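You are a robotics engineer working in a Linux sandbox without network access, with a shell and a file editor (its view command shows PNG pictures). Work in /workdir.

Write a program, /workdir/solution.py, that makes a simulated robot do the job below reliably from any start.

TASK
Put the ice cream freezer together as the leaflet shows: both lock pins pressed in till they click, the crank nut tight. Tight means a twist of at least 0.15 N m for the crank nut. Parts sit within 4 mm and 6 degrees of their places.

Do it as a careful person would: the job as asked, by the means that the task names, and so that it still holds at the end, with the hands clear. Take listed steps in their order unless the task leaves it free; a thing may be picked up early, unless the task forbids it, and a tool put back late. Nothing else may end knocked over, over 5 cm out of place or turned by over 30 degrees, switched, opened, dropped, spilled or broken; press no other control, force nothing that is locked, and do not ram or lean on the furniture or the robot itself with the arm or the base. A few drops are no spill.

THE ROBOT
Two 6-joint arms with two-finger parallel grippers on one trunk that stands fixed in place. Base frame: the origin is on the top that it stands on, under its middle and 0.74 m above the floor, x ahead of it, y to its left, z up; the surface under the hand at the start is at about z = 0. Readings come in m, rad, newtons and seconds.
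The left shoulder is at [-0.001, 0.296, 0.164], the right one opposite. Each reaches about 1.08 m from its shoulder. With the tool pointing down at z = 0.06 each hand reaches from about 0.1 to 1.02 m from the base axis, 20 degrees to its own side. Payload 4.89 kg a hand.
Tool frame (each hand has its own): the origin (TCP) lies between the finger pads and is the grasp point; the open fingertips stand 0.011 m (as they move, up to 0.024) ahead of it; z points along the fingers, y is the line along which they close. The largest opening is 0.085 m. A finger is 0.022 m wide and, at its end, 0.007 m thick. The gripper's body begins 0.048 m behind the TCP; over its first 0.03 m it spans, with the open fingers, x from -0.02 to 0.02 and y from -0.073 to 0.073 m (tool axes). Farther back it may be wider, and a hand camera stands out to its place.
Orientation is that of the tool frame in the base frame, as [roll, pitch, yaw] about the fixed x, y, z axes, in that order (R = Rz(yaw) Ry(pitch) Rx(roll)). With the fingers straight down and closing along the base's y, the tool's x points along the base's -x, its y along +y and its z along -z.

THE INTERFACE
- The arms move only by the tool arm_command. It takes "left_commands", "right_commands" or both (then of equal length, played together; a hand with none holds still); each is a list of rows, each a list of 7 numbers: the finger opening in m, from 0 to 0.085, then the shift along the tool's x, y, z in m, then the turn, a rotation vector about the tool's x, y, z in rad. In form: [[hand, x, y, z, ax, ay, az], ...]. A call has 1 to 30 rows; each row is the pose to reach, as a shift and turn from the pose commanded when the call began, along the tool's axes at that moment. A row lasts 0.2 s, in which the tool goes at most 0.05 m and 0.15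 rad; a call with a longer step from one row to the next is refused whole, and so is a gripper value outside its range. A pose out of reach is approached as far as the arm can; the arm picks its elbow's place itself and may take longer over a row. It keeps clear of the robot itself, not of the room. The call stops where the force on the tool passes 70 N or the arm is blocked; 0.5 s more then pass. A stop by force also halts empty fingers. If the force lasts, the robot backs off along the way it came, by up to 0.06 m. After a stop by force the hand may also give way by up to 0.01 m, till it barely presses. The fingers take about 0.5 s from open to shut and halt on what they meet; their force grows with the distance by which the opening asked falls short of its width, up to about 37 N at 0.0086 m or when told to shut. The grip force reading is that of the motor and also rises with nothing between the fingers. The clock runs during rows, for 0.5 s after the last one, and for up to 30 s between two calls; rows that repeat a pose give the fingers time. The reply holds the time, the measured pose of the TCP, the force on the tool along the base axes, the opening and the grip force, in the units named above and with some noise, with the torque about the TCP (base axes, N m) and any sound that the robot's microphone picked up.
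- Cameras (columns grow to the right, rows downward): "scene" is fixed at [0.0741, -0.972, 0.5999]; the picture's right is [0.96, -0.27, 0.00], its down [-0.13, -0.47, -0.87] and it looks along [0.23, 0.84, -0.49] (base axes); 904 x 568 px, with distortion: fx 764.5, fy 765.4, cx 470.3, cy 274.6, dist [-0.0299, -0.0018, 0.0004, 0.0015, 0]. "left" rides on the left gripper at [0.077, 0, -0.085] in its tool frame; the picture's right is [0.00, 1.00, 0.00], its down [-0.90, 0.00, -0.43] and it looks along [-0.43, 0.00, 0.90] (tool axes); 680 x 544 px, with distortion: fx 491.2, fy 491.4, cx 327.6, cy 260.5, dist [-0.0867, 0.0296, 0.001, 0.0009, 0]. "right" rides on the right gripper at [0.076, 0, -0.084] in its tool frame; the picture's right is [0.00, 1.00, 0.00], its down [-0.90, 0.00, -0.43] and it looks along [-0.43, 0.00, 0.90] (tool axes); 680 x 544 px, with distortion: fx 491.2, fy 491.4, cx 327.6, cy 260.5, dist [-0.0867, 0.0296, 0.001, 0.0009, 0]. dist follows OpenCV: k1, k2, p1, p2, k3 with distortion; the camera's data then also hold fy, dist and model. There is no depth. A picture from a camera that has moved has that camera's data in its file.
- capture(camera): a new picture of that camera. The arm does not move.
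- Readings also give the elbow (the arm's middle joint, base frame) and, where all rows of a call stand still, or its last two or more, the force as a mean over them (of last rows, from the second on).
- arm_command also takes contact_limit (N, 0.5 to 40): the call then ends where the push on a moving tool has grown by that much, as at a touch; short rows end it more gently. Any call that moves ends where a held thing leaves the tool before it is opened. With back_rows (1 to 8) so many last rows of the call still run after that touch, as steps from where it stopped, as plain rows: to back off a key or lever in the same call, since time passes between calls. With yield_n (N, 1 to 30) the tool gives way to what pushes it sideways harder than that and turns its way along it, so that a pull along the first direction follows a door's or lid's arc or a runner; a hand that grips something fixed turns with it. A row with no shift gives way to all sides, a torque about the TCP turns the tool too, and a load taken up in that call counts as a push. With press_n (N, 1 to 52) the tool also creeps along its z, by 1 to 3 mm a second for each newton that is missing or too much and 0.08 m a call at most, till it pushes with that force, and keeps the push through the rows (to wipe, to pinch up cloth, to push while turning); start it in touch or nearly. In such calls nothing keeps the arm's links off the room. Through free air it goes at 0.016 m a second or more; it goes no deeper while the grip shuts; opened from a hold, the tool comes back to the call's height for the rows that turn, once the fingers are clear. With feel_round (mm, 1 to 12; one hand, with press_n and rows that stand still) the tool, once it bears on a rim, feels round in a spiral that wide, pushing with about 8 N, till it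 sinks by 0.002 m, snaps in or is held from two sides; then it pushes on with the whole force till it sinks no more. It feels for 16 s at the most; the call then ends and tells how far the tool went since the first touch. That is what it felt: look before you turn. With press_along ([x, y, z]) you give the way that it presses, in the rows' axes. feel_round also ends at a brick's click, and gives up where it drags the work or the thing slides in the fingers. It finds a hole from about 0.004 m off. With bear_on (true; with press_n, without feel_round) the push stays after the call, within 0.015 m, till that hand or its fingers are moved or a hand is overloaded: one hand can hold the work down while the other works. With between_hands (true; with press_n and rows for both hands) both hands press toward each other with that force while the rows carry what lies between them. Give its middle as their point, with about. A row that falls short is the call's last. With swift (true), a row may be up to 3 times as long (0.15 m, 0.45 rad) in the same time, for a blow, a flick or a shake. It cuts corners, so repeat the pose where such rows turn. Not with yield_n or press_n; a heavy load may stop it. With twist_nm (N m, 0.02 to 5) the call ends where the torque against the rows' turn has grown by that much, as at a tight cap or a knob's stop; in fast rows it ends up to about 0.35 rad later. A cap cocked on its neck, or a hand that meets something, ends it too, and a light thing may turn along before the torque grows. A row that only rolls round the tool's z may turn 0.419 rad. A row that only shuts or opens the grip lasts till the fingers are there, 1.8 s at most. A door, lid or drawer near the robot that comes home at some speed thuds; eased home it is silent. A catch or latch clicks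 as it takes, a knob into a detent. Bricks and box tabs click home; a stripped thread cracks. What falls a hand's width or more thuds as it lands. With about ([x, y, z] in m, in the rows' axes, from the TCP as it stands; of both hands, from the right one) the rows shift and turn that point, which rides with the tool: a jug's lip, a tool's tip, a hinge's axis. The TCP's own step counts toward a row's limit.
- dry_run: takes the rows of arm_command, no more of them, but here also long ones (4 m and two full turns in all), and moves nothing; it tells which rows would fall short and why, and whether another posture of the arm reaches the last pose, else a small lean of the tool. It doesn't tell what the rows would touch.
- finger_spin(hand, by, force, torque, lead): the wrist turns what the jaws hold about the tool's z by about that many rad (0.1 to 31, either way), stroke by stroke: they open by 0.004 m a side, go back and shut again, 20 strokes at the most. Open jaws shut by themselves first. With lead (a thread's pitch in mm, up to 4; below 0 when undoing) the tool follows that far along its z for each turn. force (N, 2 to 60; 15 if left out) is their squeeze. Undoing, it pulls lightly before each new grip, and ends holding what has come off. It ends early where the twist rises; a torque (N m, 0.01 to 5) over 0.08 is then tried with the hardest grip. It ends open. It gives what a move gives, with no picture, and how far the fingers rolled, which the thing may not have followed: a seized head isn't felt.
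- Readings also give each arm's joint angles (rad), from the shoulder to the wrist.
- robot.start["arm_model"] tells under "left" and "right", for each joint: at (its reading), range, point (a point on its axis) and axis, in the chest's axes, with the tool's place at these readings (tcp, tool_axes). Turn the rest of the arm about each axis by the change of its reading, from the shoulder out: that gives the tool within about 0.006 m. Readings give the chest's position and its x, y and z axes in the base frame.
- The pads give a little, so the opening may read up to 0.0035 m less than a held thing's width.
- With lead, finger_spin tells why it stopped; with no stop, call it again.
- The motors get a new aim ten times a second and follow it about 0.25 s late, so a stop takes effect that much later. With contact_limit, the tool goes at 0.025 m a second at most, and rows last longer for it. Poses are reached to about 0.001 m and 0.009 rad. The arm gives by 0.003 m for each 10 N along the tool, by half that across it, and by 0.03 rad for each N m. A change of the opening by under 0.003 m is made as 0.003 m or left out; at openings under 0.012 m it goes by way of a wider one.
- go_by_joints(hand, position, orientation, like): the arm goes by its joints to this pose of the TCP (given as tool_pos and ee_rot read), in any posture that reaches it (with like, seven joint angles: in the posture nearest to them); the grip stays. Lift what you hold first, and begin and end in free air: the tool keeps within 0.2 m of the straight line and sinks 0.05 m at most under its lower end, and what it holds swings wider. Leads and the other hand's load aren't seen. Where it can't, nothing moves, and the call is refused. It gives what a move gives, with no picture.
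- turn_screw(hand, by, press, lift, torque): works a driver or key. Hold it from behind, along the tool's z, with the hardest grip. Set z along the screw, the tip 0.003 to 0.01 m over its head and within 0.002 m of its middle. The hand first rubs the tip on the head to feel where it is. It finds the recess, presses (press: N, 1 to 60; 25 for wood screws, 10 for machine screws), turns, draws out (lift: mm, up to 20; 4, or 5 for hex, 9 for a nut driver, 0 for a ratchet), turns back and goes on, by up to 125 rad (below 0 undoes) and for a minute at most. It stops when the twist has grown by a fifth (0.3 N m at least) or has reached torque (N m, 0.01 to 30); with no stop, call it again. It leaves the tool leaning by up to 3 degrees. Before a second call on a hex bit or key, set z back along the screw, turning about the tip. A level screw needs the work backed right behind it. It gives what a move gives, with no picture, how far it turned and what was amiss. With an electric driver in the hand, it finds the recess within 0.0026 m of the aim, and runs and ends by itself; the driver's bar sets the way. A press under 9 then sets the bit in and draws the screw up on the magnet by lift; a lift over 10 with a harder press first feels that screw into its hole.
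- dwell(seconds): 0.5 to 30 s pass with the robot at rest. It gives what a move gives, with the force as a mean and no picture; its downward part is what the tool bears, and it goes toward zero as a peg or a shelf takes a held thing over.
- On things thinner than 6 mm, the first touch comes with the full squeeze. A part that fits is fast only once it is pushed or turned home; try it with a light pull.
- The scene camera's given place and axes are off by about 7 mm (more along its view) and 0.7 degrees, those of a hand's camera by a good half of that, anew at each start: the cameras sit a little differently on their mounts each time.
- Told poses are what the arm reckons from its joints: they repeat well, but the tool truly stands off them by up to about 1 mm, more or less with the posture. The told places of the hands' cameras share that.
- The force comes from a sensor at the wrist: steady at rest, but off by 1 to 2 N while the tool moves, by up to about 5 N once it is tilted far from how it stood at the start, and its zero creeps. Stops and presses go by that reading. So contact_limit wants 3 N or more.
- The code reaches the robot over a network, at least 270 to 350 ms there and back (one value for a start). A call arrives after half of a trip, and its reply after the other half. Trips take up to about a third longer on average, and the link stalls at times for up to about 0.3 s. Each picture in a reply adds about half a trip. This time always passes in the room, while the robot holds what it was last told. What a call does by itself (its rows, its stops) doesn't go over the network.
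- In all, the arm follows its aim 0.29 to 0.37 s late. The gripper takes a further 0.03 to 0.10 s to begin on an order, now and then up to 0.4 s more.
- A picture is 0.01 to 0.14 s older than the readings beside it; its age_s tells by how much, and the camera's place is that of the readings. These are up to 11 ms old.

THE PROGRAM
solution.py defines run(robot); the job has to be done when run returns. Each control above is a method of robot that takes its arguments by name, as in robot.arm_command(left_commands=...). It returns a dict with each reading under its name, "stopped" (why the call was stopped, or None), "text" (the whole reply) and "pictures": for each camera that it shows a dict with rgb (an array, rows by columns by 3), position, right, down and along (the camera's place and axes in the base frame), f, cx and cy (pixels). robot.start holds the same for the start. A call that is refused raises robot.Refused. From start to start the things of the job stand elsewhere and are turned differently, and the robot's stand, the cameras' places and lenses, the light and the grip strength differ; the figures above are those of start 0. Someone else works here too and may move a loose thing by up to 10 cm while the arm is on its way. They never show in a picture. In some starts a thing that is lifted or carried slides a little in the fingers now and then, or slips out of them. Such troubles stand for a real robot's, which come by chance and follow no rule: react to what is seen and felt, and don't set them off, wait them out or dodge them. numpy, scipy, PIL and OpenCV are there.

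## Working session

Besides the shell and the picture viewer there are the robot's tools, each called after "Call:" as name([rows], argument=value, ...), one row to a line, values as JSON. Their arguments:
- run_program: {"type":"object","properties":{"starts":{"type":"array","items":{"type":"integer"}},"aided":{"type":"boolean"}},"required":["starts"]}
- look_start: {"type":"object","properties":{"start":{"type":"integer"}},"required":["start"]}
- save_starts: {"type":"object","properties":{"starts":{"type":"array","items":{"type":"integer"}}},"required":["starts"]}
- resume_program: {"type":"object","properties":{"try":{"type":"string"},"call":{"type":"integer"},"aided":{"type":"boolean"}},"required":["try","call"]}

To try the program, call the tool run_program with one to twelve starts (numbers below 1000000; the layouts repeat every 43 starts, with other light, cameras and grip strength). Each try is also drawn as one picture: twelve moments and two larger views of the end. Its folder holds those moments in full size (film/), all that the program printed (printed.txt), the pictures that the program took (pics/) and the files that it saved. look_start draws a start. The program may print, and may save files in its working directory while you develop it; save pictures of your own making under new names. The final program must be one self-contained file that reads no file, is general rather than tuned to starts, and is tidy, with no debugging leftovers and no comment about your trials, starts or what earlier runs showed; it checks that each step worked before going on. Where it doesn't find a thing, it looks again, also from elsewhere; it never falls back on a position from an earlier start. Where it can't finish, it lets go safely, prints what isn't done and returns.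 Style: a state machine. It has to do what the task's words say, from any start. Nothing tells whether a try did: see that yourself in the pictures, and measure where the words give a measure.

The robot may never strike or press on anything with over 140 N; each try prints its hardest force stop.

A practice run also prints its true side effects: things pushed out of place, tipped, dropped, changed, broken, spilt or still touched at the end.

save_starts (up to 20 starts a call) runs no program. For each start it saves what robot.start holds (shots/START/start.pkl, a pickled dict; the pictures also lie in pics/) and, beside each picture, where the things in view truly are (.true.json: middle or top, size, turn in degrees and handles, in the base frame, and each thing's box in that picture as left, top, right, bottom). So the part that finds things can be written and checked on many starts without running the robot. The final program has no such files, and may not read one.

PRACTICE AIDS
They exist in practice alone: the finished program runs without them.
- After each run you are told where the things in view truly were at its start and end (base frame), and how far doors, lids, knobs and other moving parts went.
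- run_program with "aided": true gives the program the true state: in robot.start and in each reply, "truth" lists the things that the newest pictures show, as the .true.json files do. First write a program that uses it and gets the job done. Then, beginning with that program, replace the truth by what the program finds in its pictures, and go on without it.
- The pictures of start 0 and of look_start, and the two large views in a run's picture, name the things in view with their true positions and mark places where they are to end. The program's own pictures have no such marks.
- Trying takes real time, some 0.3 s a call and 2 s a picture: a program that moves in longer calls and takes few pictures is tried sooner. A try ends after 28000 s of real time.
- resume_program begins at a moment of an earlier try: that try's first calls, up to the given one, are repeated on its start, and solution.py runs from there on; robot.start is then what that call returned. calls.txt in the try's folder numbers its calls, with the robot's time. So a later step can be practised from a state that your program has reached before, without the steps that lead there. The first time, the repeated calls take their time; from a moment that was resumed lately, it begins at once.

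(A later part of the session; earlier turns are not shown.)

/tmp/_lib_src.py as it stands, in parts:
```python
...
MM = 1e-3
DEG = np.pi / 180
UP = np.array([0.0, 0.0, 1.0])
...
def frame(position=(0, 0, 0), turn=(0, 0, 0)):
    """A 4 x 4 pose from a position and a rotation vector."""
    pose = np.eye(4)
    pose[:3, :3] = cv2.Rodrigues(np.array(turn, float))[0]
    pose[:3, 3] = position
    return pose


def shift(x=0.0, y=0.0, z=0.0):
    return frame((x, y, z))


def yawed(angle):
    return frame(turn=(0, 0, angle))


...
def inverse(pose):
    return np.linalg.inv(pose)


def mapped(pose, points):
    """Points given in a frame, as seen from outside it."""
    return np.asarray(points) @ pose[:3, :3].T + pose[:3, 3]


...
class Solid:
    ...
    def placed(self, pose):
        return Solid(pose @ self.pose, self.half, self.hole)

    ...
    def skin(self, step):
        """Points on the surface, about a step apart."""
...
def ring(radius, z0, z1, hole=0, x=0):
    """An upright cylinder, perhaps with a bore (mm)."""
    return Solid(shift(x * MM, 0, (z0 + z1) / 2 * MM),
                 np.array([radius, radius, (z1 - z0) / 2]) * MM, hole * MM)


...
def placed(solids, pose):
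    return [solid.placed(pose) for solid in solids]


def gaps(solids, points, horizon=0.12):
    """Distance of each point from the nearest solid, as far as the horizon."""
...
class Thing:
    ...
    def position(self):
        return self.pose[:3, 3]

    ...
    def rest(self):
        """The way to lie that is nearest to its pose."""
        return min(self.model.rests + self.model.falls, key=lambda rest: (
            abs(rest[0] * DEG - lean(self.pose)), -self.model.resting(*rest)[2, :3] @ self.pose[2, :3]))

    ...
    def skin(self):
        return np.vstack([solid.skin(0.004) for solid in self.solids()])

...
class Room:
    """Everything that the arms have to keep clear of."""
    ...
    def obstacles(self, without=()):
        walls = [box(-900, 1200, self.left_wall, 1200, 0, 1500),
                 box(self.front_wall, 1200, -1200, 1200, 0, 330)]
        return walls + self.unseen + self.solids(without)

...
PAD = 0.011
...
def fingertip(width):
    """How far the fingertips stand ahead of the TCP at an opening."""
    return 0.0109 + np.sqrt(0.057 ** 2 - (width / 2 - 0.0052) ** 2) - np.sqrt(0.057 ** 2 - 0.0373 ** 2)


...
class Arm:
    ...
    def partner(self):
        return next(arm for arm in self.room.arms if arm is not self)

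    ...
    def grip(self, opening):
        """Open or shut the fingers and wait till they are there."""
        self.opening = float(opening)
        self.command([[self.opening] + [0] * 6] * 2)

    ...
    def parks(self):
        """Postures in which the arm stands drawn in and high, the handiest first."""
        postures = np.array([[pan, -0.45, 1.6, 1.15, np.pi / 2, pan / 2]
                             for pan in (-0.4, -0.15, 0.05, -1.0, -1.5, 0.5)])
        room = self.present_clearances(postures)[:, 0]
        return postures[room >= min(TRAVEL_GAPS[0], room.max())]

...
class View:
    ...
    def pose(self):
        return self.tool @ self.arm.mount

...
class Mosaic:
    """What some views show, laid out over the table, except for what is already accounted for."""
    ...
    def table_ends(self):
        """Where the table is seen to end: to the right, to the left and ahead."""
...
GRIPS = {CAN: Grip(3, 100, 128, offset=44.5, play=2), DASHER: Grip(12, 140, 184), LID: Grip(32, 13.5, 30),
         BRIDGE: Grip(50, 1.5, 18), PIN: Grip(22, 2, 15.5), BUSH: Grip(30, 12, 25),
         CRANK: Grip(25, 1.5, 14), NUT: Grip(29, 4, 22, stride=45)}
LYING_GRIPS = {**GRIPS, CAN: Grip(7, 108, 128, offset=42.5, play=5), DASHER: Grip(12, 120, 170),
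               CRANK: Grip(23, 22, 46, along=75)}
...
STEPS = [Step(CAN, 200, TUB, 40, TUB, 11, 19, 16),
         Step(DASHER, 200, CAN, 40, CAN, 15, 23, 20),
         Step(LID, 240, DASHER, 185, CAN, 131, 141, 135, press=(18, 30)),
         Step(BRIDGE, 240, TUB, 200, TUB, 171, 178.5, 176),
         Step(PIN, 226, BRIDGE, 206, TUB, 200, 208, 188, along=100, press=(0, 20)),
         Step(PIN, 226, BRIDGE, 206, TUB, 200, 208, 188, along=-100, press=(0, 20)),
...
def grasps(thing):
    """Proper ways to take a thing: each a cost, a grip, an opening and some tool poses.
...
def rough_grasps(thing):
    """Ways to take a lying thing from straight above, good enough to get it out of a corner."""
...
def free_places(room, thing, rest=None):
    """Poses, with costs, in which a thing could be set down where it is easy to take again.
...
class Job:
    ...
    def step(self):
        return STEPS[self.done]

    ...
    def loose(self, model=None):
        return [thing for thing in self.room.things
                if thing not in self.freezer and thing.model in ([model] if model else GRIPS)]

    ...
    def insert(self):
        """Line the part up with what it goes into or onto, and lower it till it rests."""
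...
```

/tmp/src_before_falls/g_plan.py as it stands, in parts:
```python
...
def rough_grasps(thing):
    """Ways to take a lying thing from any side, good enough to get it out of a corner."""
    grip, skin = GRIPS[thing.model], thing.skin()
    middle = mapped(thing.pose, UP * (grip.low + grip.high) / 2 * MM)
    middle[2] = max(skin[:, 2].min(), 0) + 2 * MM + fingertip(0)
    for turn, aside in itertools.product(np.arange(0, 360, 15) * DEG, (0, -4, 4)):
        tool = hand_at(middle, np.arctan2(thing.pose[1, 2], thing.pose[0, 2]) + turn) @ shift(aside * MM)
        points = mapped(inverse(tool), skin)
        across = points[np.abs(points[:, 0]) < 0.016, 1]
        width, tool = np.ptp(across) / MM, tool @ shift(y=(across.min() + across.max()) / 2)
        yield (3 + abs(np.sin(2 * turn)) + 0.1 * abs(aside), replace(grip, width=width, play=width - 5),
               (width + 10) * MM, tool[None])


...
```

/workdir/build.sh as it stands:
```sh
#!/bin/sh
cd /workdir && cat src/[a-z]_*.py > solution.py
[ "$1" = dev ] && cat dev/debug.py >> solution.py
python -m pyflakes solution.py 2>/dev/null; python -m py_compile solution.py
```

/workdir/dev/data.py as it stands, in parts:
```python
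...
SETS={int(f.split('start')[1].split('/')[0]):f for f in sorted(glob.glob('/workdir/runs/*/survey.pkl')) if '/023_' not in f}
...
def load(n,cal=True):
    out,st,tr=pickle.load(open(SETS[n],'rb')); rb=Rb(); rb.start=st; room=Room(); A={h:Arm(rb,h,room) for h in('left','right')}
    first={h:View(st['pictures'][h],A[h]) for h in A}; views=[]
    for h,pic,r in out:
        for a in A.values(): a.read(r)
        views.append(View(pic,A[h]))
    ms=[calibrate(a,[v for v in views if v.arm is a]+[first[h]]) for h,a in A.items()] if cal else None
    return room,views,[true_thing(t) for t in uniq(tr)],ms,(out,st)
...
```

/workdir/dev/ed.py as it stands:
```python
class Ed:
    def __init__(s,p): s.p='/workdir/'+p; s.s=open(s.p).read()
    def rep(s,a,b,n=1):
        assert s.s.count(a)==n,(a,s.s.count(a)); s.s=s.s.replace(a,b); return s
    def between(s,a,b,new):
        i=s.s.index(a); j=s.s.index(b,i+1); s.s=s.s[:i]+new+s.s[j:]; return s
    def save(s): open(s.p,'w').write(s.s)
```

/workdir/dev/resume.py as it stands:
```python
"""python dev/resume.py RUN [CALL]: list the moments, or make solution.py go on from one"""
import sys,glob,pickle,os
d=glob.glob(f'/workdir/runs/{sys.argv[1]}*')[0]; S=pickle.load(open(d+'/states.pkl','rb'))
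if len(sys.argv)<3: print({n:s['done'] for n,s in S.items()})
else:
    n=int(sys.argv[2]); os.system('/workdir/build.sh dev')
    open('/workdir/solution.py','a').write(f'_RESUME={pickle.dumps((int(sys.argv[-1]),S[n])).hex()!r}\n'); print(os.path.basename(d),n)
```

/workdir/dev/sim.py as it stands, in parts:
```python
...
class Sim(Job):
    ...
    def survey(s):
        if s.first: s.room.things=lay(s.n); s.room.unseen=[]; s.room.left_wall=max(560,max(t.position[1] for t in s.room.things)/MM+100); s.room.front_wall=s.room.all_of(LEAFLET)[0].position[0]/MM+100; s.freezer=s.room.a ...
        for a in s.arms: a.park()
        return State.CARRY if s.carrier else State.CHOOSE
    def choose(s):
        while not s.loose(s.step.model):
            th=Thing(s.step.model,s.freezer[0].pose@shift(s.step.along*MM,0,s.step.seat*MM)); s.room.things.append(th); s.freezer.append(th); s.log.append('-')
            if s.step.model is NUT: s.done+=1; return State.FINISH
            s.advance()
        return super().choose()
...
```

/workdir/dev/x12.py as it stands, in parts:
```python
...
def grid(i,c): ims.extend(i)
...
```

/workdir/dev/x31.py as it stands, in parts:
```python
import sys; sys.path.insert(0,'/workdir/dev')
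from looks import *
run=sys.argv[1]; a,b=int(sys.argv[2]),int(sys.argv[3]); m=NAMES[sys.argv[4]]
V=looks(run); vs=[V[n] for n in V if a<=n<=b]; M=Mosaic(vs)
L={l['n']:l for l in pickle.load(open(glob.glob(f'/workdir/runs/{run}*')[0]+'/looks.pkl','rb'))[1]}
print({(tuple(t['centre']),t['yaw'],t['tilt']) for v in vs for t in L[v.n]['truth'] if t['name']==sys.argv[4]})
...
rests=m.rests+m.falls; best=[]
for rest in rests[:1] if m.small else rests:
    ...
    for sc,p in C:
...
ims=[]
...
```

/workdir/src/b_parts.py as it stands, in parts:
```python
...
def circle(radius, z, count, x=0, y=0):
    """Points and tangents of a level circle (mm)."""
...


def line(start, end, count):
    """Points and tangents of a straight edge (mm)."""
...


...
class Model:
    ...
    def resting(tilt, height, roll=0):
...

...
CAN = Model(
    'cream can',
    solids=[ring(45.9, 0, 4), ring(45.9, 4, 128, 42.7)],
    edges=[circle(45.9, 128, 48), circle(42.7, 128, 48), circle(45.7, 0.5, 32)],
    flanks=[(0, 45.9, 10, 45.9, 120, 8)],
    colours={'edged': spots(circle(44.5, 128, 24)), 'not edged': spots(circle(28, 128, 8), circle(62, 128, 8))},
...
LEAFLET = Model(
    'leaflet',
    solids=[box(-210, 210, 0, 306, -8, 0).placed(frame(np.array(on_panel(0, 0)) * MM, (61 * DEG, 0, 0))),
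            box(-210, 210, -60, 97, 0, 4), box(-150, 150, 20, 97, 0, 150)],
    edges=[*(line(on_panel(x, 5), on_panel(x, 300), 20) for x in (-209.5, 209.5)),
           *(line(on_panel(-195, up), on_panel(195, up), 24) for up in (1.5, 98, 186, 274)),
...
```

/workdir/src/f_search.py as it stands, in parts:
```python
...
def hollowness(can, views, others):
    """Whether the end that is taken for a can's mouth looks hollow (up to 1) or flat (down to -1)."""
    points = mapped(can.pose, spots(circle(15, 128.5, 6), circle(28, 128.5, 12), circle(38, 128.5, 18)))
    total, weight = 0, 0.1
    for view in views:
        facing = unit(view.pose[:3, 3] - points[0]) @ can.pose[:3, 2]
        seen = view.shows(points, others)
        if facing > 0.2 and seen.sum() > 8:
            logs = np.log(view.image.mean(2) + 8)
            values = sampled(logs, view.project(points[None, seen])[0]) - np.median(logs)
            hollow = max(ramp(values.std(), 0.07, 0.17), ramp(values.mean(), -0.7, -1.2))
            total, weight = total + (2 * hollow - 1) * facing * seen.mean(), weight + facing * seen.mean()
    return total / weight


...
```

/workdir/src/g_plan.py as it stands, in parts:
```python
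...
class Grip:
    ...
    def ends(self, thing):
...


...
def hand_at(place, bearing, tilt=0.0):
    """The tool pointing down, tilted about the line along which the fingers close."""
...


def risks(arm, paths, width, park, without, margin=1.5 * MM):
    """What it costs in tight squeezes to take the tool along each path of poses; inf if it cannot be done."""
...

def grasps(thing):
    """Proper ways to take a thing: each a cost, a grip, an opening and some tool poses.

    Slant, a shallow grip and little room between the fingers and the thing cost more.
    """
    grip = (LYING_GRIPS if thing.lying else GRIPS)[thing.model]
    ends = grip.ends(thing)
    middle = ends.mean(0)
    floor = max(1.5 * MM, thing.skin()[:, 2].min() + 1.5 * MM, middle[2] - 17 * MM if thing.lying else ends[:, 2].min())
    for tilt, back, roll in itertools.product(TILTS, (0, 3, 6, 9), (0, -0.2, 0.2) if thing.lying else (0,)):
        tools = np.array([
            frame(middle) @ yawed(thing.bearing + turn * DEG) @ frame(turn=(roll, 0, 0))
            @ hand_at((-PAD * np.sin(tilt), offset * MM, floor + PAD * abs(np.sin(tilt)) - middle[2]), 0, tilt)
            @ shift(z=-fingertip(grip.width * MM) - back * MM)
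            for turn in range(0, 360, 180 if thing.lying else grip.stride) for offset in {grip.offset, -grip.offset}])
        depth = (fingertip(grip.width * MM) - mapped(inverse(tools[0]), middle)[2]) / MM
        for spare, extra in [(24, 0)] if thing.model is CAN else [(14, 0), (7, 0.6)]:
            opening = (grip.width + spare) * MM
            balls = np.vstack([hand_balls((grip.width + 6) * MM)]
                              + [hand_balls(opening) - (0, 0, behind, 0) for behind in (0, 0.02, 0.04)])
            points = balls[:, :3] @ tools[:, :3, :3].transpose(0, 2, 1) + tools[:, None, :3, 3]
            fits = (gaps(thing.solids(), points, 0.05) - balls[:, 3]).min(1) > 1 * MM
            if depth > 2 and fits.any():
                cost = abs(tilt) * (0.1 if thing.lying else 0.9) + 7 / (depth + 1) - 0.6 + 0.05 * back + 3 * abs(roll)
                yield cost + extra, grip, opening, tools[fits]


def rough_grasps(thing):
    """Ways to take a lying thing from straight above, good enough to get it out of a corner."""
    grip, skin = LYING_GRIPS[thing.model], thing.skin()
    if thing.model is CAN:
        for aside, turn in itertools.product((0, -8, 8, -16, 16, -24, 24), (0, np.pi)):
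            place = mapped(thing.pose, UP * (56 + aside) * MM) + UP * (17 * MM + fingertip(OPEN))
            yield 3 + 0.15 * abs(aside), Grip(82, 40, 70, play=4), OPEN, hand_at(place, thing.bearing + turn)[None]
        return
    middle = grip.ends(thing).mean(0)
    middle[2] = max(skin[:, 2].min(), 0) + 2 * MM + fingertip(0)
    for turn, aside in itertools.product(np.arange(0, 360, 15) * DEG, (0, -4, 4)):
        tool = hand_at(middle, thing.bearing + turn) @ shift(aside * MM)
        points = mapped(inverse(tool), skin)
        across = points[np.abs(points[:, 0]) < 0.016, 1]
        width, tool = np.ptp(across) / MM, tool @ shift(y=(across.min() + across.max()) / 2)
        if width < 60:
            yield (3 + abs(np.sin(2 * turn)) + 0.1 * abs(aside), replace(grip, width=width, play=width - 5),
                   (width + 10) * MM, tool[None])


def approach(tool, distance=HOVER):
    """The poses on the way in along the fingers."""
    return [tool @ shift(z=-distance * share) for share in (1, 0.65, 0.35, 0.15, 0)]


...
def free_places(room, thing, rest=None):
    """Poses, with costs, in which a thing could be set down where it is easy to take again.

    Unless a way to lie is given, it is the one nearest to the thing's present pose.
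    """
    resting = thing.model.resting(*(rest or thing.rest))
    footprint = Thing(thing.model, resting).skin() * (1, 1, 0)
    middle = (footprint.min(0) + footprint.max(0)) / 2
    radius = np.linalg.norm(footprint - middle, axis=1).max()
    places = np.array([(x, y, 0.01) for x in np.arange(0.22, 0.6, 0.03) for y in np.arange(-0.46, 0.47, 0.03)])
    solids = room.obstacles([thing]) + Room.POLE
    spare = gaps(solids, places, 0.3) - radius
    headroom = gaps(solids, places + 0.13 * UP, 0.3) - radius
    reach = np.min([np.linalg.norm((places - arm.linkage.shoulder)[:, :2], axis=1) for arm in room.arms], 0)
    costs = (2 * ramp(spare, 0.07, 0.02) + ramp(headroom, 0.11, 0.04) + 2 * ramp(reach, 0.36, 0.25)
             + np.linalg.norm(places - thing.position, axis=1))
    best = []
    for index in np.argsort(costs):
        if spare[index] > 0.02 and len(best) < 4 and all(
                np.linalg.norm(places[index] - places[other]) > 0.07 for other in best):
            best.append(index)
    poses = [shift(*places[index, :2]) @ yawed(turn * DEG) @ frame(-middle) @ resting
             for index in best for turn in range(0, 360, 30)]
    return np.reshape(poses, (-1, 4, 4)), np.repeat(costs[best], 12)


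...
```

```bash
cd /workdir && sed -i 's/if facing > 0.2 and seen.sum() > 8:/if facing > 0.2 and seen.sum() > 3:/' src/f_search.py && ./build.sh dev; export OMP_NUM_THREADS=1 OPENBLAS_NUM_THREADS=1; python dev/x31.py 036_start23 50 70 'cream can' | tail -8 | head -2; cat dev/sim.py dev/x24.py | cut -c1-250; grep -n "def desc" -A8 dev/t_plan.py | cut -c1-250
```

```text
  0.51 0.64/164 q1.72 [451. 181.  47.] -103 (90, 46) 90
  0.49 0.58/184 q1.59 [451. 182.  47.] -102 (90, 46) 90
"""the whole state machine on a kinematic stand-in with true poses: python dev/sim.py [-v] N... (N>=100: mixed layouts)"""
import sys,io,contextlib,traceback; sys.path.insert(0,'/workdir/dev')
from t_plan import *
G=fit.__globals__; G['fit']=lambda *a,**k: Match(.9,100)
def lay(n):
    if n<100: return layout(n)
    rng=np.random.default_rng(n); base=layout(n%33); keep=[t for t in base if t.model in (TUB,LEAFLET,HOLDER)]
    pool=[t for k in range(33) for t in layout(k) if t.position[2]<.016 or t.model is BUSH and lean(t.pose)>3]
    for m in (CAN,DASHER,LID,BRIDGE,CRANK,PIN,PIN,BUSH,NUT):
        P=[t for t in pool if t.model is m and (lean(t.pose)>.1 or t.position[2]<.003)]
        for _ in range(3000):
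            t=P[rng.integers(len(P))]; c=mapped(t.pose,(.037*(m is CRANK),0,0))*(1,1,0)
            th=Thing(m,frame(c+np.r_[rng.normal(0,.015,2),0],UP*rng.uniform(-3.14,3.14))@frame(-c)@t.pose)
            pts=np.vstack([s.skin(.01) for s in th.solids()]); S=[s for k in keep for s in k.solids()]+Room.POLE+[ring(80,0,200).placed(shift(0,y)) for y in (.296,-.296)]
            if gaps(S,pts).min()>(.04 if m in(CAN,DASHER,LID) else .012) and np.linalg.norm(c-[k for k in keep if k.model is TUB][0].position)>.1: keep.append(th); break
    return keep
class Dummy:
    def __init__(s,arm): s.arm=arm; s.load=[]
class Sim(Job):
    def __init__(s,n):
        f=Fake(n if n<100 else n%33); super().__init__(f); s.n=n; s.log=[]; s.first=True; s.worst=[1,1]
        old=f.arm_command
        def cmd(**k):
            h='left' if 'left_commands' in k else 'right'; arm=next(a for a in s.arms if a.name==h); R=k[h+'_commands']
            q=arm.linkage.solve([arm.tool@frame(r[1:4],r[4:]) for r in R])
            if np.isnan(q).any(): raise NoWay('FAKE out of reach in '+s.now)
            wo=[arm.held]+([s.plan.thing] if s.plan else [])+(s.freezer[-3:] if s.now in('press','brace','tighten','align') else [])
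            c=arm.clearances(q,arm.width,[] if 'contact_limit' in k or s.now in('pick','start_nut','insert','set_down') else arm.load,wo).min(0)
            if (c[0]<-.001 and not(s.now=='set_down' and c[0]>-.0055)) or c[1]<-.022: s.log.append(f'!!{s.now}{(c*1e3).round()}')
            r=old(**k)
            if R[-1][0]==0 and s.now!='press': f.w[h]=s.plan.grip.width*MM; r=f.reply()
            return r
        f.arm_command=cmd
        for st in State:
            if st is not State.END: s.wrap(st.name.lower())
    def wrap(s,name):
        old=getattr(s,name)
        def f():
            s.now=name
            try: r=old()
            except Trouble as t: s.log.append(f'<{name}: {t}>'); raise
            if name=='choose' and r is State.PICK: s.log.append(s.plan.thing.model.name[-3:]+' '+desc(s.plan).replace(' c',' '))
            return r
        setattr(s,name,f)
    def survey(s):
        if s.first: s.room.things=lay(s.n); s.room.unseen=[]; s.room.left_wall=max(560,max(t.position[1] for t in s.room.things)/MM+100); s.room.front_wall=s.room.all_of(LEAFLET)[0].position[0]/MM+100; s.freezer=s.room.all_of(TUB); s.first=False
        for a in s.arms: a.park()
        return State.CARRY if s.carrier else State.CHOOSE
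    def choose(s):
        while not s.loose(s.step.model):
            th=Thing(s.step.model,s.freezer[0].pose@shift(s.step.along*MM,0,s.step.seat*MM)); s.room.things.append(th); s.freezer.append(th); s.log.append('-')
            if s.step.model is NUT: s.done+=1; return State.FINISH
            s.advance()
        return super().choose()
    def confirm(s,thing,*a):
        if s.now=='set_down': thing.pose=s.plan.target
        return True
    def sight_held(s,v): pass
    def sight_freezer(s,*a): pass
    def check_seat(s,thing,v): thing.pose=raised(thing.pose,s.step.seat+12*(thing.model is PIN)+7*(thing.model is BUSH))
    def press(s):
        st,th=s.step,s.freezer[-1]; arm,tool=s.over(th.position+UP*st.press[1]*MM,st.press[0]*MM,[th,s.part(DASHER)]); arm.slide(tool); th.pose=raised(th.pose,st.seat); arm.back_off(.05); return s.advance()
    def sight_crank(s,arm): arm.travel(lookout(arm,s.part(CRANK).position,.28,heading(arm.tool)))
    def tighten(s):
        s.reach_nut(); s.turner.roll(STROKE); s.part(NUT).pose=raised(s.part(NUT).pose,219); c=s.part(CRANK); s.log.append(f'{wrapped(heading(c.pose)-heading(s.freezer[0].pose)-CRANK_ANGLE,np.pi)/DEG:.0f}'); c.pose=raised(s.freezer[0].pose,205)@yawed
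Arm.look=lambda s: Dummy(s); G['View']=lambda *a: None; G['PATIENCE']=9
if __name__=='__main__':
    for n in [int(a) for a in sys.argv[1:] if a!='-v']:
        t0=time.time(); j=Sim(n)
        try:
            with contextlib.redirect_stdout(io.StringIO()): j.run()
        except Exception: j.log.append(traceback.format_exc()[-600:])
        L=j.log if '-v' in sys.argv else [l for l in j.log if not(l[:3] in('can','her','lid','dge','ank','ush','nut','pin') and '*' not in l and ' p' not in l and float(l.split()[2])<3.6)]
        print(n,'ok' if j.done==9 else f'FAIL@{j.done}',f'{time.time()-t0:.0f}s',' | '.join(L),flush=True)
import sys; sys.path.insert(0,'/workdir/dev')
from st import *
j=job(sys.argv[1],int(sys.argv[2])); j.room.left_wall-=70; j.room.front_wall-=70
for k in range(3):
    t0=time.time(); j.choose(); p=j.plan; print(desc(p),p.grip,p.opening,p.thing.position,'->',p.target[:3,3],round(lean(p.target)/DEG),(inverse(p.thing.pose)@p.tool)[:3,1],time.time()-t0)
    if p.step: break
    p.thing.pose=p.target
7:def desc(p):
8-    if p is None: return 'NONE'
9-    end=p.target@inverse(p.thing.pose)@p.tool
10-    tl=lambda T: round(np.arctan2(T[2,0],-T[2,2])/DEG)
11-    return f"{p.arm.name[0]}{'' if p.step else '*'+'E'*(p.grip is not GRIPS[p.thing.model])}{tl(p.tool)}>{tl(end)} c{p.cost:.1f}"+(f" p{p.park[0]}" if abs(p.park[0]+.3)>.4 else '')
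12-if __name__=='__main__':
13-  for n in ([int(a) for a in sys.argv[1:]] or range(33)):
14-    f=Fake(n); room=Room(); room.unseen=[]; room.left_wall=700; L=Arm(f,'left',room); R=Arm(f,'right',room); room.things=layout(n); tub=room.all_of(TUB)[0]; done=[]; line=[]; t0=time.time()
15-    for a in (L,R): f.q[a.name]=a.parks()[0]; a.read(f.reply())
```

```bash
cd /workdir && python - <<'E'
import sys; sys.path.insert(0,'dev')
from ed import Ed
e=Ed('dev/sim.py')
e.rep("        return super().choose()\n","""        m=s.step.model
        if '-f' in sys.argv and m.falls and m not in s.upset:
            s.upset.add(m); th=s.loose(m)[0]; rng=np.random.default_rng(s.n*10+s.done); S=s.room.obstacles([th])+Room.POLE+[ring(80,0,200).placed(shift(0,y)) for y in (.296,-.296)]
            for _ in range(500):
                P=m.resting(*m.falls[rng.integers(len(m.falls))]); t=Thing(m,shift(*th.position[:2]+rng.normal(0,.04,2))@yawed(rng.uniform(0,6.3))@P)
                if gaps(S,t.skin()).min()>.001 and np.linalg.norm(t.position-s.freezer[0].position)>.09: th.pose=t.pose; s.log.append(f'F{t.rest[0]}'); break
        return super().choose()
""")
e.rep("if a!='-v']","if a[0]!='-']").save()
e=Ed('dev/t_plan.py'); e.rep("'E'*(p.grip is not GRIPS[p.thing.model])","'E'*(p.grip not in (GRIPS[p.thing.model],LYING_GRIPS[p.thing.model]))").save()
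E
export OMP_NUM_THREADS=1 OPENBLAS_NUM_THREADS=1; (timeout 550 python dev/sim.py -f 23 0 1 2 3 4 5 > /tmp/a.txt &  timeout 550 python dev/sim.py -f 25 6 7 8 9 10 11 > /tmp/b.txt; wait); cat /tmp/a.txt /tmp/b.txt | cut -c1-700
```

```text
23 FAIL@8 281s F90 | can l*E0>0 5.0 | can l*45>-45 1.1 | F100 | her l*15>15 7.7 | her l*45>-55 4.4 | F132 | pin r*15>-26 3.2 | F90 | ank r*45>-45 1.4 | F90 | <choose: no way is found to take the crank nut> | <choose: no way is found to take the crank nut> | <choose: no way is found to take the crank nut> | <choose: no way is found to take the crank nut> | <choose: no way is found to take the crank nut>
0 ok 79s F90 | can l*E0>0 6.1 | can l*45>-45 1.7 | F100 | her l*0>0 3.1 | her l*45>-55 2.4 | ush r*0>0 1.3 | F180 | pin r*60>12 2.7 | pin r*30>-12 0.9 | pin l*-15>-15 3.5 | F90 | ank r*45>-45 1.6 | F180 | nut r*60>-30 3.9 | nut r*60>-30 1.4 | 3
1 FAIL@1 71s F90 | can l*45>-45 1.2 | F100 | <choose: no way is found to take the dasher> | <choose: no way is found to take the dasher> | <choose: no way is found to take the dasher> | <choose: no way is found to take the dasher> | <choose: no way is found to take the dasher>
2 FAIL@0 48s F90 | can r*45>-45 6.0 | <pick: the right arm finds no clear way> | <choose: no way is found to take the cream can> | can r*45>-45 6.0 | <pick: the right arm finds no clear way> | <choose: no way is found to take the cream can> | can r*45>-45 6.0 | <pick: the right arm finds no clear way>
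25 FAIL@0 18s F90 | <choose: no way is found to take the cream can> | <choose: no way is found to take the cream can> | <choose: no way is found to take the cream can> | <choose: no way is found to take the cream can> | <choose: no way is found to take the cream can>
6 ok 80s !!survey[-67.  19.] | F90 | can l*E0>0 5.0 | can r*60>-30 1.0 | F100 | her l*0>0 3.4 | her r*45>-55 2.0 | ush r*30>30 2.2 | F180 | pin r*15>-33 2.6 | pin r*30>-12 0.9 | F90 | ank r*0>0 2.4 | ank r*45>-45 1.6 | F90 | nut r*30>52 4.2 | nut r*-15>53 2.3 | 3
7 ok 64s F90 | can l*E0>0 5.6 | can l*-45>45 1.3 | F100 | her l*60>-40 2.5 | F132 | pin l*0>42 3.6 | - | F90 | ank r*0>0 2.1 | ank r*45>-45 1.3 | F180 | nut r*60>-30 3.7 | nut r*60>-30 1.3 | 3
8 FAIL@0 52s F90 | can l*E0>0 18.5 | can l*E0>0 18.3 | can l*E0>0 18.3 | can l*E0>0 18.3 | can l*E0>0 18.3 | can l*E0>0 18.3 | can l*E0>0 18.3 | can l*E0>0 18.3 | can l*E0>0 18.3
9 FAIL@8 121s F90 | can l*-45>45 1.7 | F100 | her l*0>0 3.7 | her r*45>-55 2.9 | F132 | pin r*-15>26 3.4 | pin r*-15>-15 4.0 | F90 | ank r*30>30 4.5 | ank r*45>-45 1.4 | F90 | <choose: no way is found to take the crank nut> | <choose: no way is found to take the crank nut> | <choose: no way is found to take the crank nut> | <choose: no way is found to take the crank nut> | <choose: no way is found to take the crank nut>
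10 ok 72s F90 | can r*E0>0 5.8 | can r*60>-30 0.9 | F100 | her l*30>30 4.8 | her r*45>-55 2.1 | F180 | pin r*15>-33 3.3 | pin r*15>-27 1.4 | pin r*0>0 2.6 | F90 | ank r*45>-45 1.4 | F68 | nut r*30>-38 1.8 | 3
11 ok 42s F90 | can l*E0>0 5.6 | can l*45>-45 1.2 | F100 | her l*45>-55 1.8 | F132 | pin l*15>-27 2.0 | pin r*45>45 5.6 | - | F90 | nut r*0>-22 2.9 | nut r*30>-38 1.7 | 52
```

```bash
cd /workdir && cat > dev/x32.py <<'E'
"""top view of the layouts with a fallen part: x32.py N:STEP ..."""
import sys; sys.path.insert(0,'/workdir/dev')
from sim import *
def fallen_job(n,done):
    s=Sim(n); s.now='x'; s.survey()
    for k in range(done):
        st=STEPS[k]; th=s.loose(st.model)
        if th: th[0].pose=s.freezer[0].pose@shift(st.along*MM,0,st.seat*MM); s.freezer.append(th[0])
    s.done=done; m=s.step.model; th=s.loose(m)[0]; rng=np.random.default_rng(s.n*10+s.done); S=s.room.obstacles([th])+Room.POLE+[ring(80,0,200).placed(shift(0,y)) for y in (.296,-.296)]
    for _ in range(500):
        P=m.resting(*m.falls[rng.integers(len(m.falls))]); t=Thing(m,shift(*th.position[:2]+rng.normal(0,.04,2))@yawed(rng.uniform(0,6.3))@P)
        if gaps(S,t.skin()).min()>.001 and np.linalg.norm(t.position-s.freezer[0].position)>.09: th.pose=t.pose; break
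    return s,th
def top(s,th):
    im=np.full((420,700,3),255,np.uint8); px=lambda p:(int(350-p[1]*500),int(400-p[0]*500))
    for t in s.room.things:
        for p in t.skin()[::3]: cv2.circle(im,px(p),0,(0,0,255) if t is th else (int(200-p[2]*700),)*3,-1)
    for y in(.296,-.296): cv2.circle(im,px((0,y)),40,(255,0,0))
    cv2.line(im,px((0,s.room.left_wall*MM)),px((.8,s.room.left_wall*MM)),(0,150,0)); cv2.circle(im,px(mapped(th.pose,(0,0,.128 if th.model is CAN else .02))),3,(255,0,0),-1)
    return im
if __name__=='__main__':
    from grid import grid
    ims=[]
    for a in sys.argv[1:]:
        s,th=fallen_job(*map(int,a.split(':'))); ims.append(top(s,th)); print(a,th.position.round(3),round(th.bearing/DEG),len(list(grasps(th))),len(list(rough_grasps(th))),len(free_places(s.room,th)[0]),s.room.left_wall,s.room.front_wall)
    grid(ims,2)
E
export OMP_NUM_THREADS=1 OPENBLAS_NUM_THREADS=1; python dev/x32.py 23:8 9:8 1:1 2:0 25:0 8:0
```

```text
23:8 [ 0.16 -0.4   0.01] -146 150 72 48 560 768.0
9:8 [ 0.11 -0.51  0.01] 105 150 72 48 560 770.0
1:1 [0.44 0.45 0.04] 25 138 28 48 574.0 781.0
2:0 [0.09 0.1  0.05] 44 24 14 48 560 730.0
25:0 [0.5  0.49 0.05] 27 24 14 48 608.0 781.0
8:0 [0.34 0.16 0.05] 81 24 14 48 560 730.0
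```

View /workdir/dev/v.png

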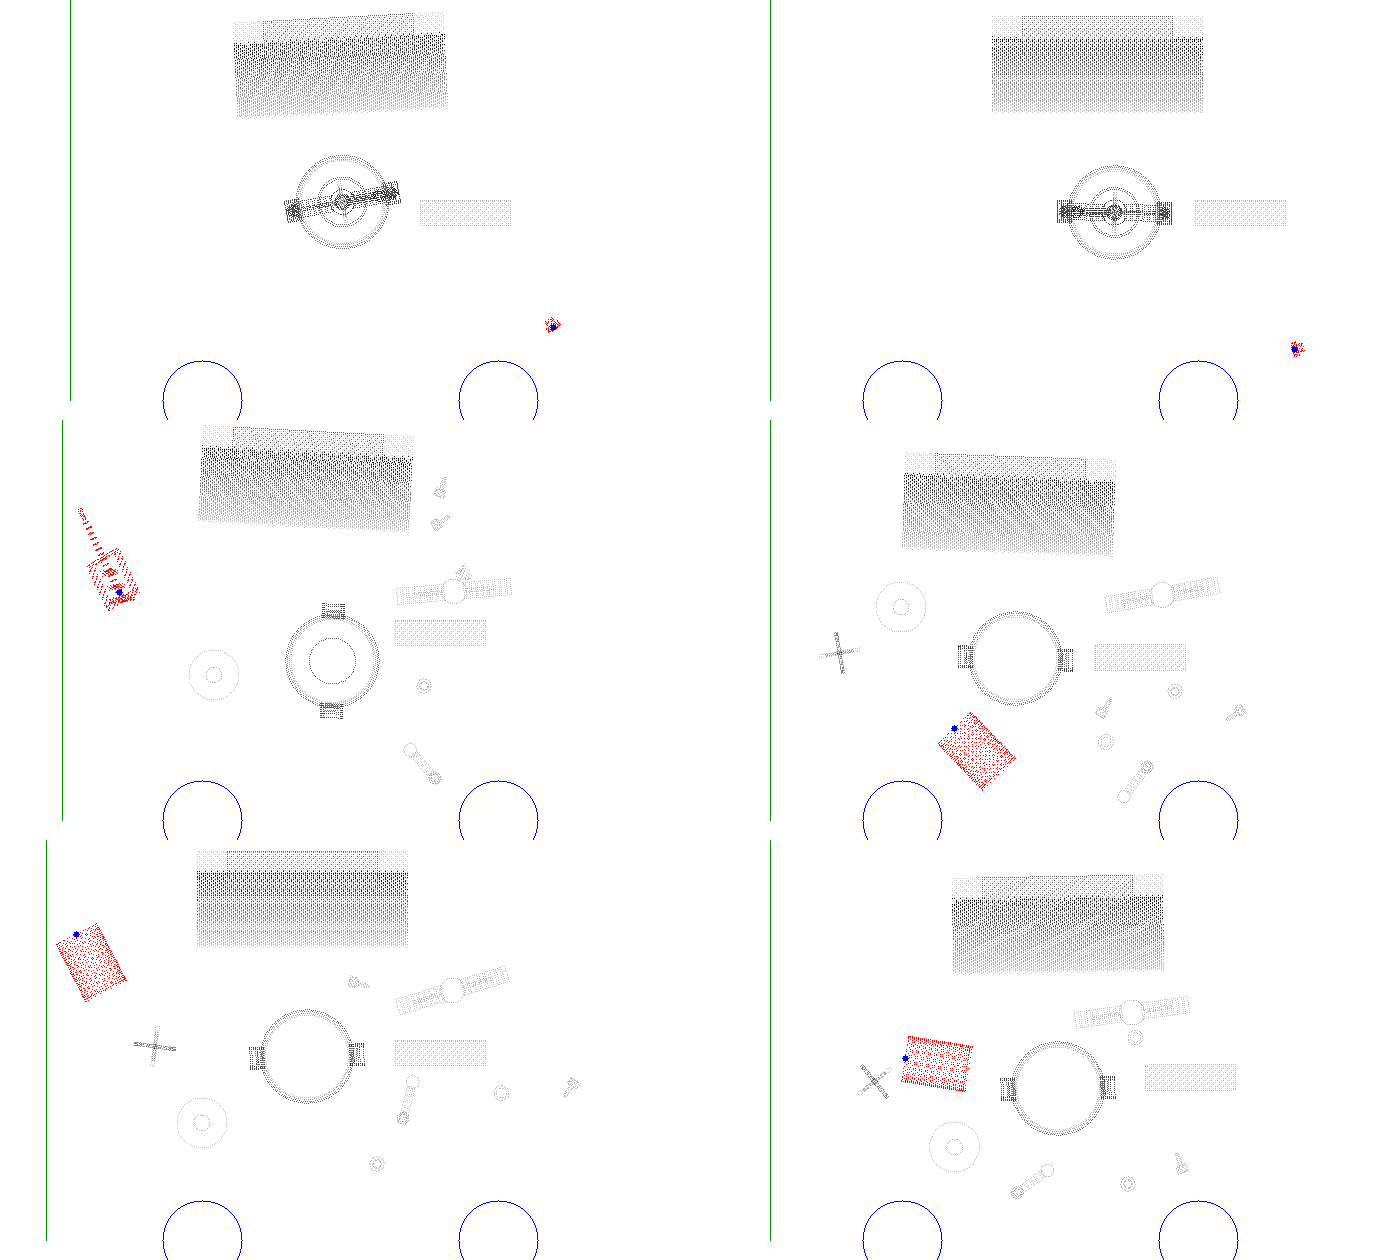

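```bash
cd /workdir && python - <<'E'
import sys; sys.path.insert(0,'dev')
from ed import Ed
e=Ed('src/g_plan.py')
e.rep('''def grasps(thing):''','''def reaching(middle, floor, tilt, width, offset=0.0):
    """The tool, relative to a thing's middle, with the shut fingers' lowest corner at a floor."""
    place = -PAD * np.sin(tilt), offset * MM, floor + PAD * abs(np.sin(tilt)) - middle[2]
    return hand_at(place, 0, tilt) @ shift(z=-fingertip(width * MM))


def grasps(thing):''')
e.rep('''            @ hand_at((-PAD * np.sin(tilt), offset * MM, floor + PAD * abs(np.sin(tilt)) - middle[2]), 0, tilt)
            @ shift(z=-fingertip(grip.width * MM) - back * MM)
''','''            @ reaching(middle, floor, tilt, grip.width, offset) @ shift(z=-back * MM)
''')
e.between("    middle = grip.ends(thing).mean(0)\n    middle[2]","def approach(",'''    middle, floor = grip.ends(thing).mean(0), max(skin[:, 2].min(), 0) + 2 * MM
    for turn, (aside, tilt) in itertools.product(np.arange(0, 360, 15) * DEG,
                                                 ((0, 0), (-4, 0), (4, 0), (0, -0.5), (0, 0.5))):
        tool = frame(middle) @ yawed(thing.bearing + turn) @ reaching(middle, floor, tilt, 0) @ shift(aside * MM)
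        points = mapped(inverse(tool), skin)
        across = points[np.abs(points[:, 0]) < 0.016, 1]
        width, tool = np.ptp(across) / MM, tool @ shift(y=(across.min() + across.max()) / 2)
        if width < 60:
            yield (3 + abs(np.sin(2 * turn)) + 0.1 * abs(aside) + 2 * abs(tilt),
                   replace(grip, width=width, play=width - 5), (width + 10) * MM, tool[None])


''')
e.rep("from straight above, good enough","from any side, good enough")
e.rep("len(best) < 4 and","len(best) < 6 and")
e.rep('''    return np.reshape(poses, (-1, 4, 4)), np.repeat(costs[best], 12)
''','''    costs = np.repeat(costs[best], 12)
    things = [Thing(thing.model, pose) for pose in poses]
    if things and things[0].lying:
        paths = [approach(hand_at(LYING_GRIPS[thing.model].ends(there)[1] + 0.02 * UP, there.bearing, 45 * DEG))
                 for there in things]
        costs += np.min([risks(arm, paths, 0.04, arm.partner.parks()[0], [thing]) for arm in room.arms], 0).clip(0, 4)
    return np.reshape(poses, (-1, 4, 4)), costs
''')
e.save()
E
./build.sh dev; export OMP_NUM_THREADS=1 OPENBLAS_NUM_THREADS=1; python - <<'E'
import sys; sys.path.insert(0,'/workdir/dev')
from data import *
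for n in sorted(SETS):
    room,views,tt,ms,_=load(n,False); M=Mosaic(views); print(n,np.round(M.table_ends(),2),round(max(t.position[1] for t in tt),2),round(min(t.position[1] for t in tt),2),[t.position[0].round(2) for t in tt if t.model is LEAFLET])
E
```

```text
0 [-0.69  0.58  0.81] 0.3 -0.39 [np.float64(0.68)]
1 [-0.57  0.72  0.81] 0.47 -0.22 [np.float64(0.68)]
2 [-0.58  0.74  0.76] 0.42 -0.37 [np.float64(0.63)]
4 [-0.62  0.68  0.81] 0.39 -0.33 [np.float64(0.68)]
6 [-0.53  0.74  0.8 ] 0.49 -0.31 [np.float64(0.69)]
9 [-0.69  0.55  0.82] 0.27 -0.57 [np.float64(0.67)]
14 [-0.62  0.68  0.71] 0.39 -0.39 [np.float64(0.56)]
17 [-0.57  0.72  0.81] 0.43 -0.41 [np.float64(0.65)]
19 [-0.69  0.55  0.86] 0.21 -0.5 [np.float64(0.68)]
20 [-0.62  0.69  0.81] 0.28 -0.37 [np.float64(0.68)]
23 [-0.62  0.68  0.81] 0.36 -0.45 [np.float64(0.67)]
24 [-0.69  0.58  0.81] 0.34 -0.35 [np.float64(0.66)]
```

```bash
cd /workdir && sed -i 's#max(560,max(t.position\[1\] for t in s.room.things)/MM+100)#max(530,max(t.position[1] for t in s.room.things)/MM+200)#; s#position\[0\]/MM+100#position[0]/MM+110#' dev/sim.py && python dev/resume.py 036_start23 26 42 && export OMP_NUM_THREADS=1 OPENBLAS_NUM_THREADS=1 && cp solution.py /tmp/keep.py; head -5 dev/fake.py | cut -c1-200; (nohup python dev/sim.py -f 23 1 2 25 8 9 12 13 14 15 16 17 18 19 20 > /tmp/a.txt 2>&1 &) ; echo started
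```

```text
036_start23 26
"""kinematic stand-in for the robot, for offline planner tests"""
from lib import *
import pickle
class Fake:
    class Refused(Exception): pass
started
```

Call:
resume_program(try="036_start23", call=42, aided=true)

```text
start 23: the program ran to its end; ended at 515 s after 204 calls; force stops 0; side effects: none; picture: runs/037_start23/film.png
truly, at the start (base frame, m): freezer tub middle [0.396, 0.015, 0.094], turned -80.0 degrees; cream can middle [0.431, 0.267, 0.064], turned 40.0 degrees; dasher middle [0.585, 0.361, 0.104], turned -58.0 degrees; freezer bridge middle [0.482, -0.323, 0.009], turned -89.0 degrees; bearing bush middle [0.301, -0.194, 0.012], turned -93.0 degrees; freezer crank middle [0.372, -0.432, 0.026], turned 149.0 degrees; lock pin middle [0.418, -0.3, 0.011], turned 75.0 degrees; lock pin middle [0.607, -0.282, 0.011], turned 1.0 degrees; crank nut middle [0.251, -0.438, 0.012], turned 98.0 degrees; leaflet middle [0.668, 0.019, 0.133], turned -87.0 degrees; pin holder middle [0.375, -0.23, 0.015], turned -90.0 degrees
truly, at the end (base frame, m): freezer tub middle [0.396, 0.015, 0.094], turned -80.0 degrees; cream can middle [0.437, 0.184, 0.046], turned -11.0 degrees; dasher middle [0.585, 0.361, 0.104], turned -58.0 degrees; freezer bridge middle [0.482, -0.323, 0.009], turned -89.0 degrees; bearing bush middle [0.301, -0.194, 0.012], turned -93.0 degrees; freezer crank middle [0.372, -0.432, 0.026], turned 149.0 degrees; lock pin middle [0.418, -0.3, 0.011], turned 75.0 degrees; lock pin middle [0.607, -0.282, 0.011], turned 1.0 degrees; crank nut middle [0.251, -0.438, 0.012], turned 98.0 degrees
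[choose #45-45 t0 cpu0] cream can l 0>0 c0.5 at [0.43  0.269 0.   ]
   #48 confirm  can:(-22.0,87.5,18.3) t0.0/90 0.03/96
[pick #45-48 t87 cpu0] 
PICK: the cream can is not where it was
[recover #48-48 t87 cpu0] 
[survey #48-72 t128 cpu15] 
[choose #72-72 t128 cpu2] cream can l* 0>0 c5.2 at [0.465 0.245 0.045]
   #75 confirm  can:(0.2,0.2,-1.7) t90.0/90 0.60/56
   #79 confirm  can:(0.2,0.8,-0.1) t90.0/90 0.64/52
   #88 l {} z115.1 F[-1.9, 0.8, 27.7] Tz0.01 w0.0  row 5 (left hand): the held thing left the tool; the commanded pose is now the measu
[pick #72-88 t169 cpu0] 
PICK: the cream can slipped out of the fingers
   #89 l {} z115.2 F[-0.1, 0.3, -0.6] Tz-0.01 w0.0  row 2 (left hand): the held thing left the tool; the commanded pose is now the measu
[recover #88-93 t176 cpu0] 
[survey #93-146 t286 cpu36] 
[choose #146-146 t286 cpu2] cream can l* 0>0 c5.1 at [0.445 0.249 0.045]
   #149 confirm  can:(-0.3,1.0,-1.7) t90.0/90 0.54/56
   #153 confirm  can:(-0.3,1.4,-0.5) t90.0/90 0.66/52
   #163 l {} z115.0 F[-2.0, 1.3, 38.0] Tz0.01 w0.0  row 5 (left hand): the held thing left the tool; the commanded pose is now the measu
[pick #146-163 t335 cpu0] 
PICK: the cream can slipped out of the fingers
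   #164 l {} z115.1 F[-0.5, 0.5, 0.2] Tz0.03 w0.0  row 2 (left hand): the held thing left the tool; the commanded pose is now the measu
[recover #163-168 t341 cpu0] 
[survey #168-221 t454 cpu36] 
[choose #221-221 t454 cpu2] cream can l* 0>0 c5.2 at [0.446 0.248 0.046]
   #224 confirm  can:(-0.8,0.1,-1.4) t90.0/90 0.52/56
   #228 confirm  can:(-1.0,1.0,-0.2) t90.0/90 0.66/52
   #239 l {} z114.9 F[-0.2, 2.3, 6.2] Tz0.0 w0.0  row 6 (left hand): the held thing left the tool; the commanded pose is now the measu
[pick #221-239 t503 cpu0] 
PICK: the cream can slipped out of the fingers
Not done: cream can, dasher, lid, bridge, lock pin, lock pin, bush, crank, crank nut
[give_up #239-244 t510 cpu0] 
[finish #244-246 t515 cpu0]
```

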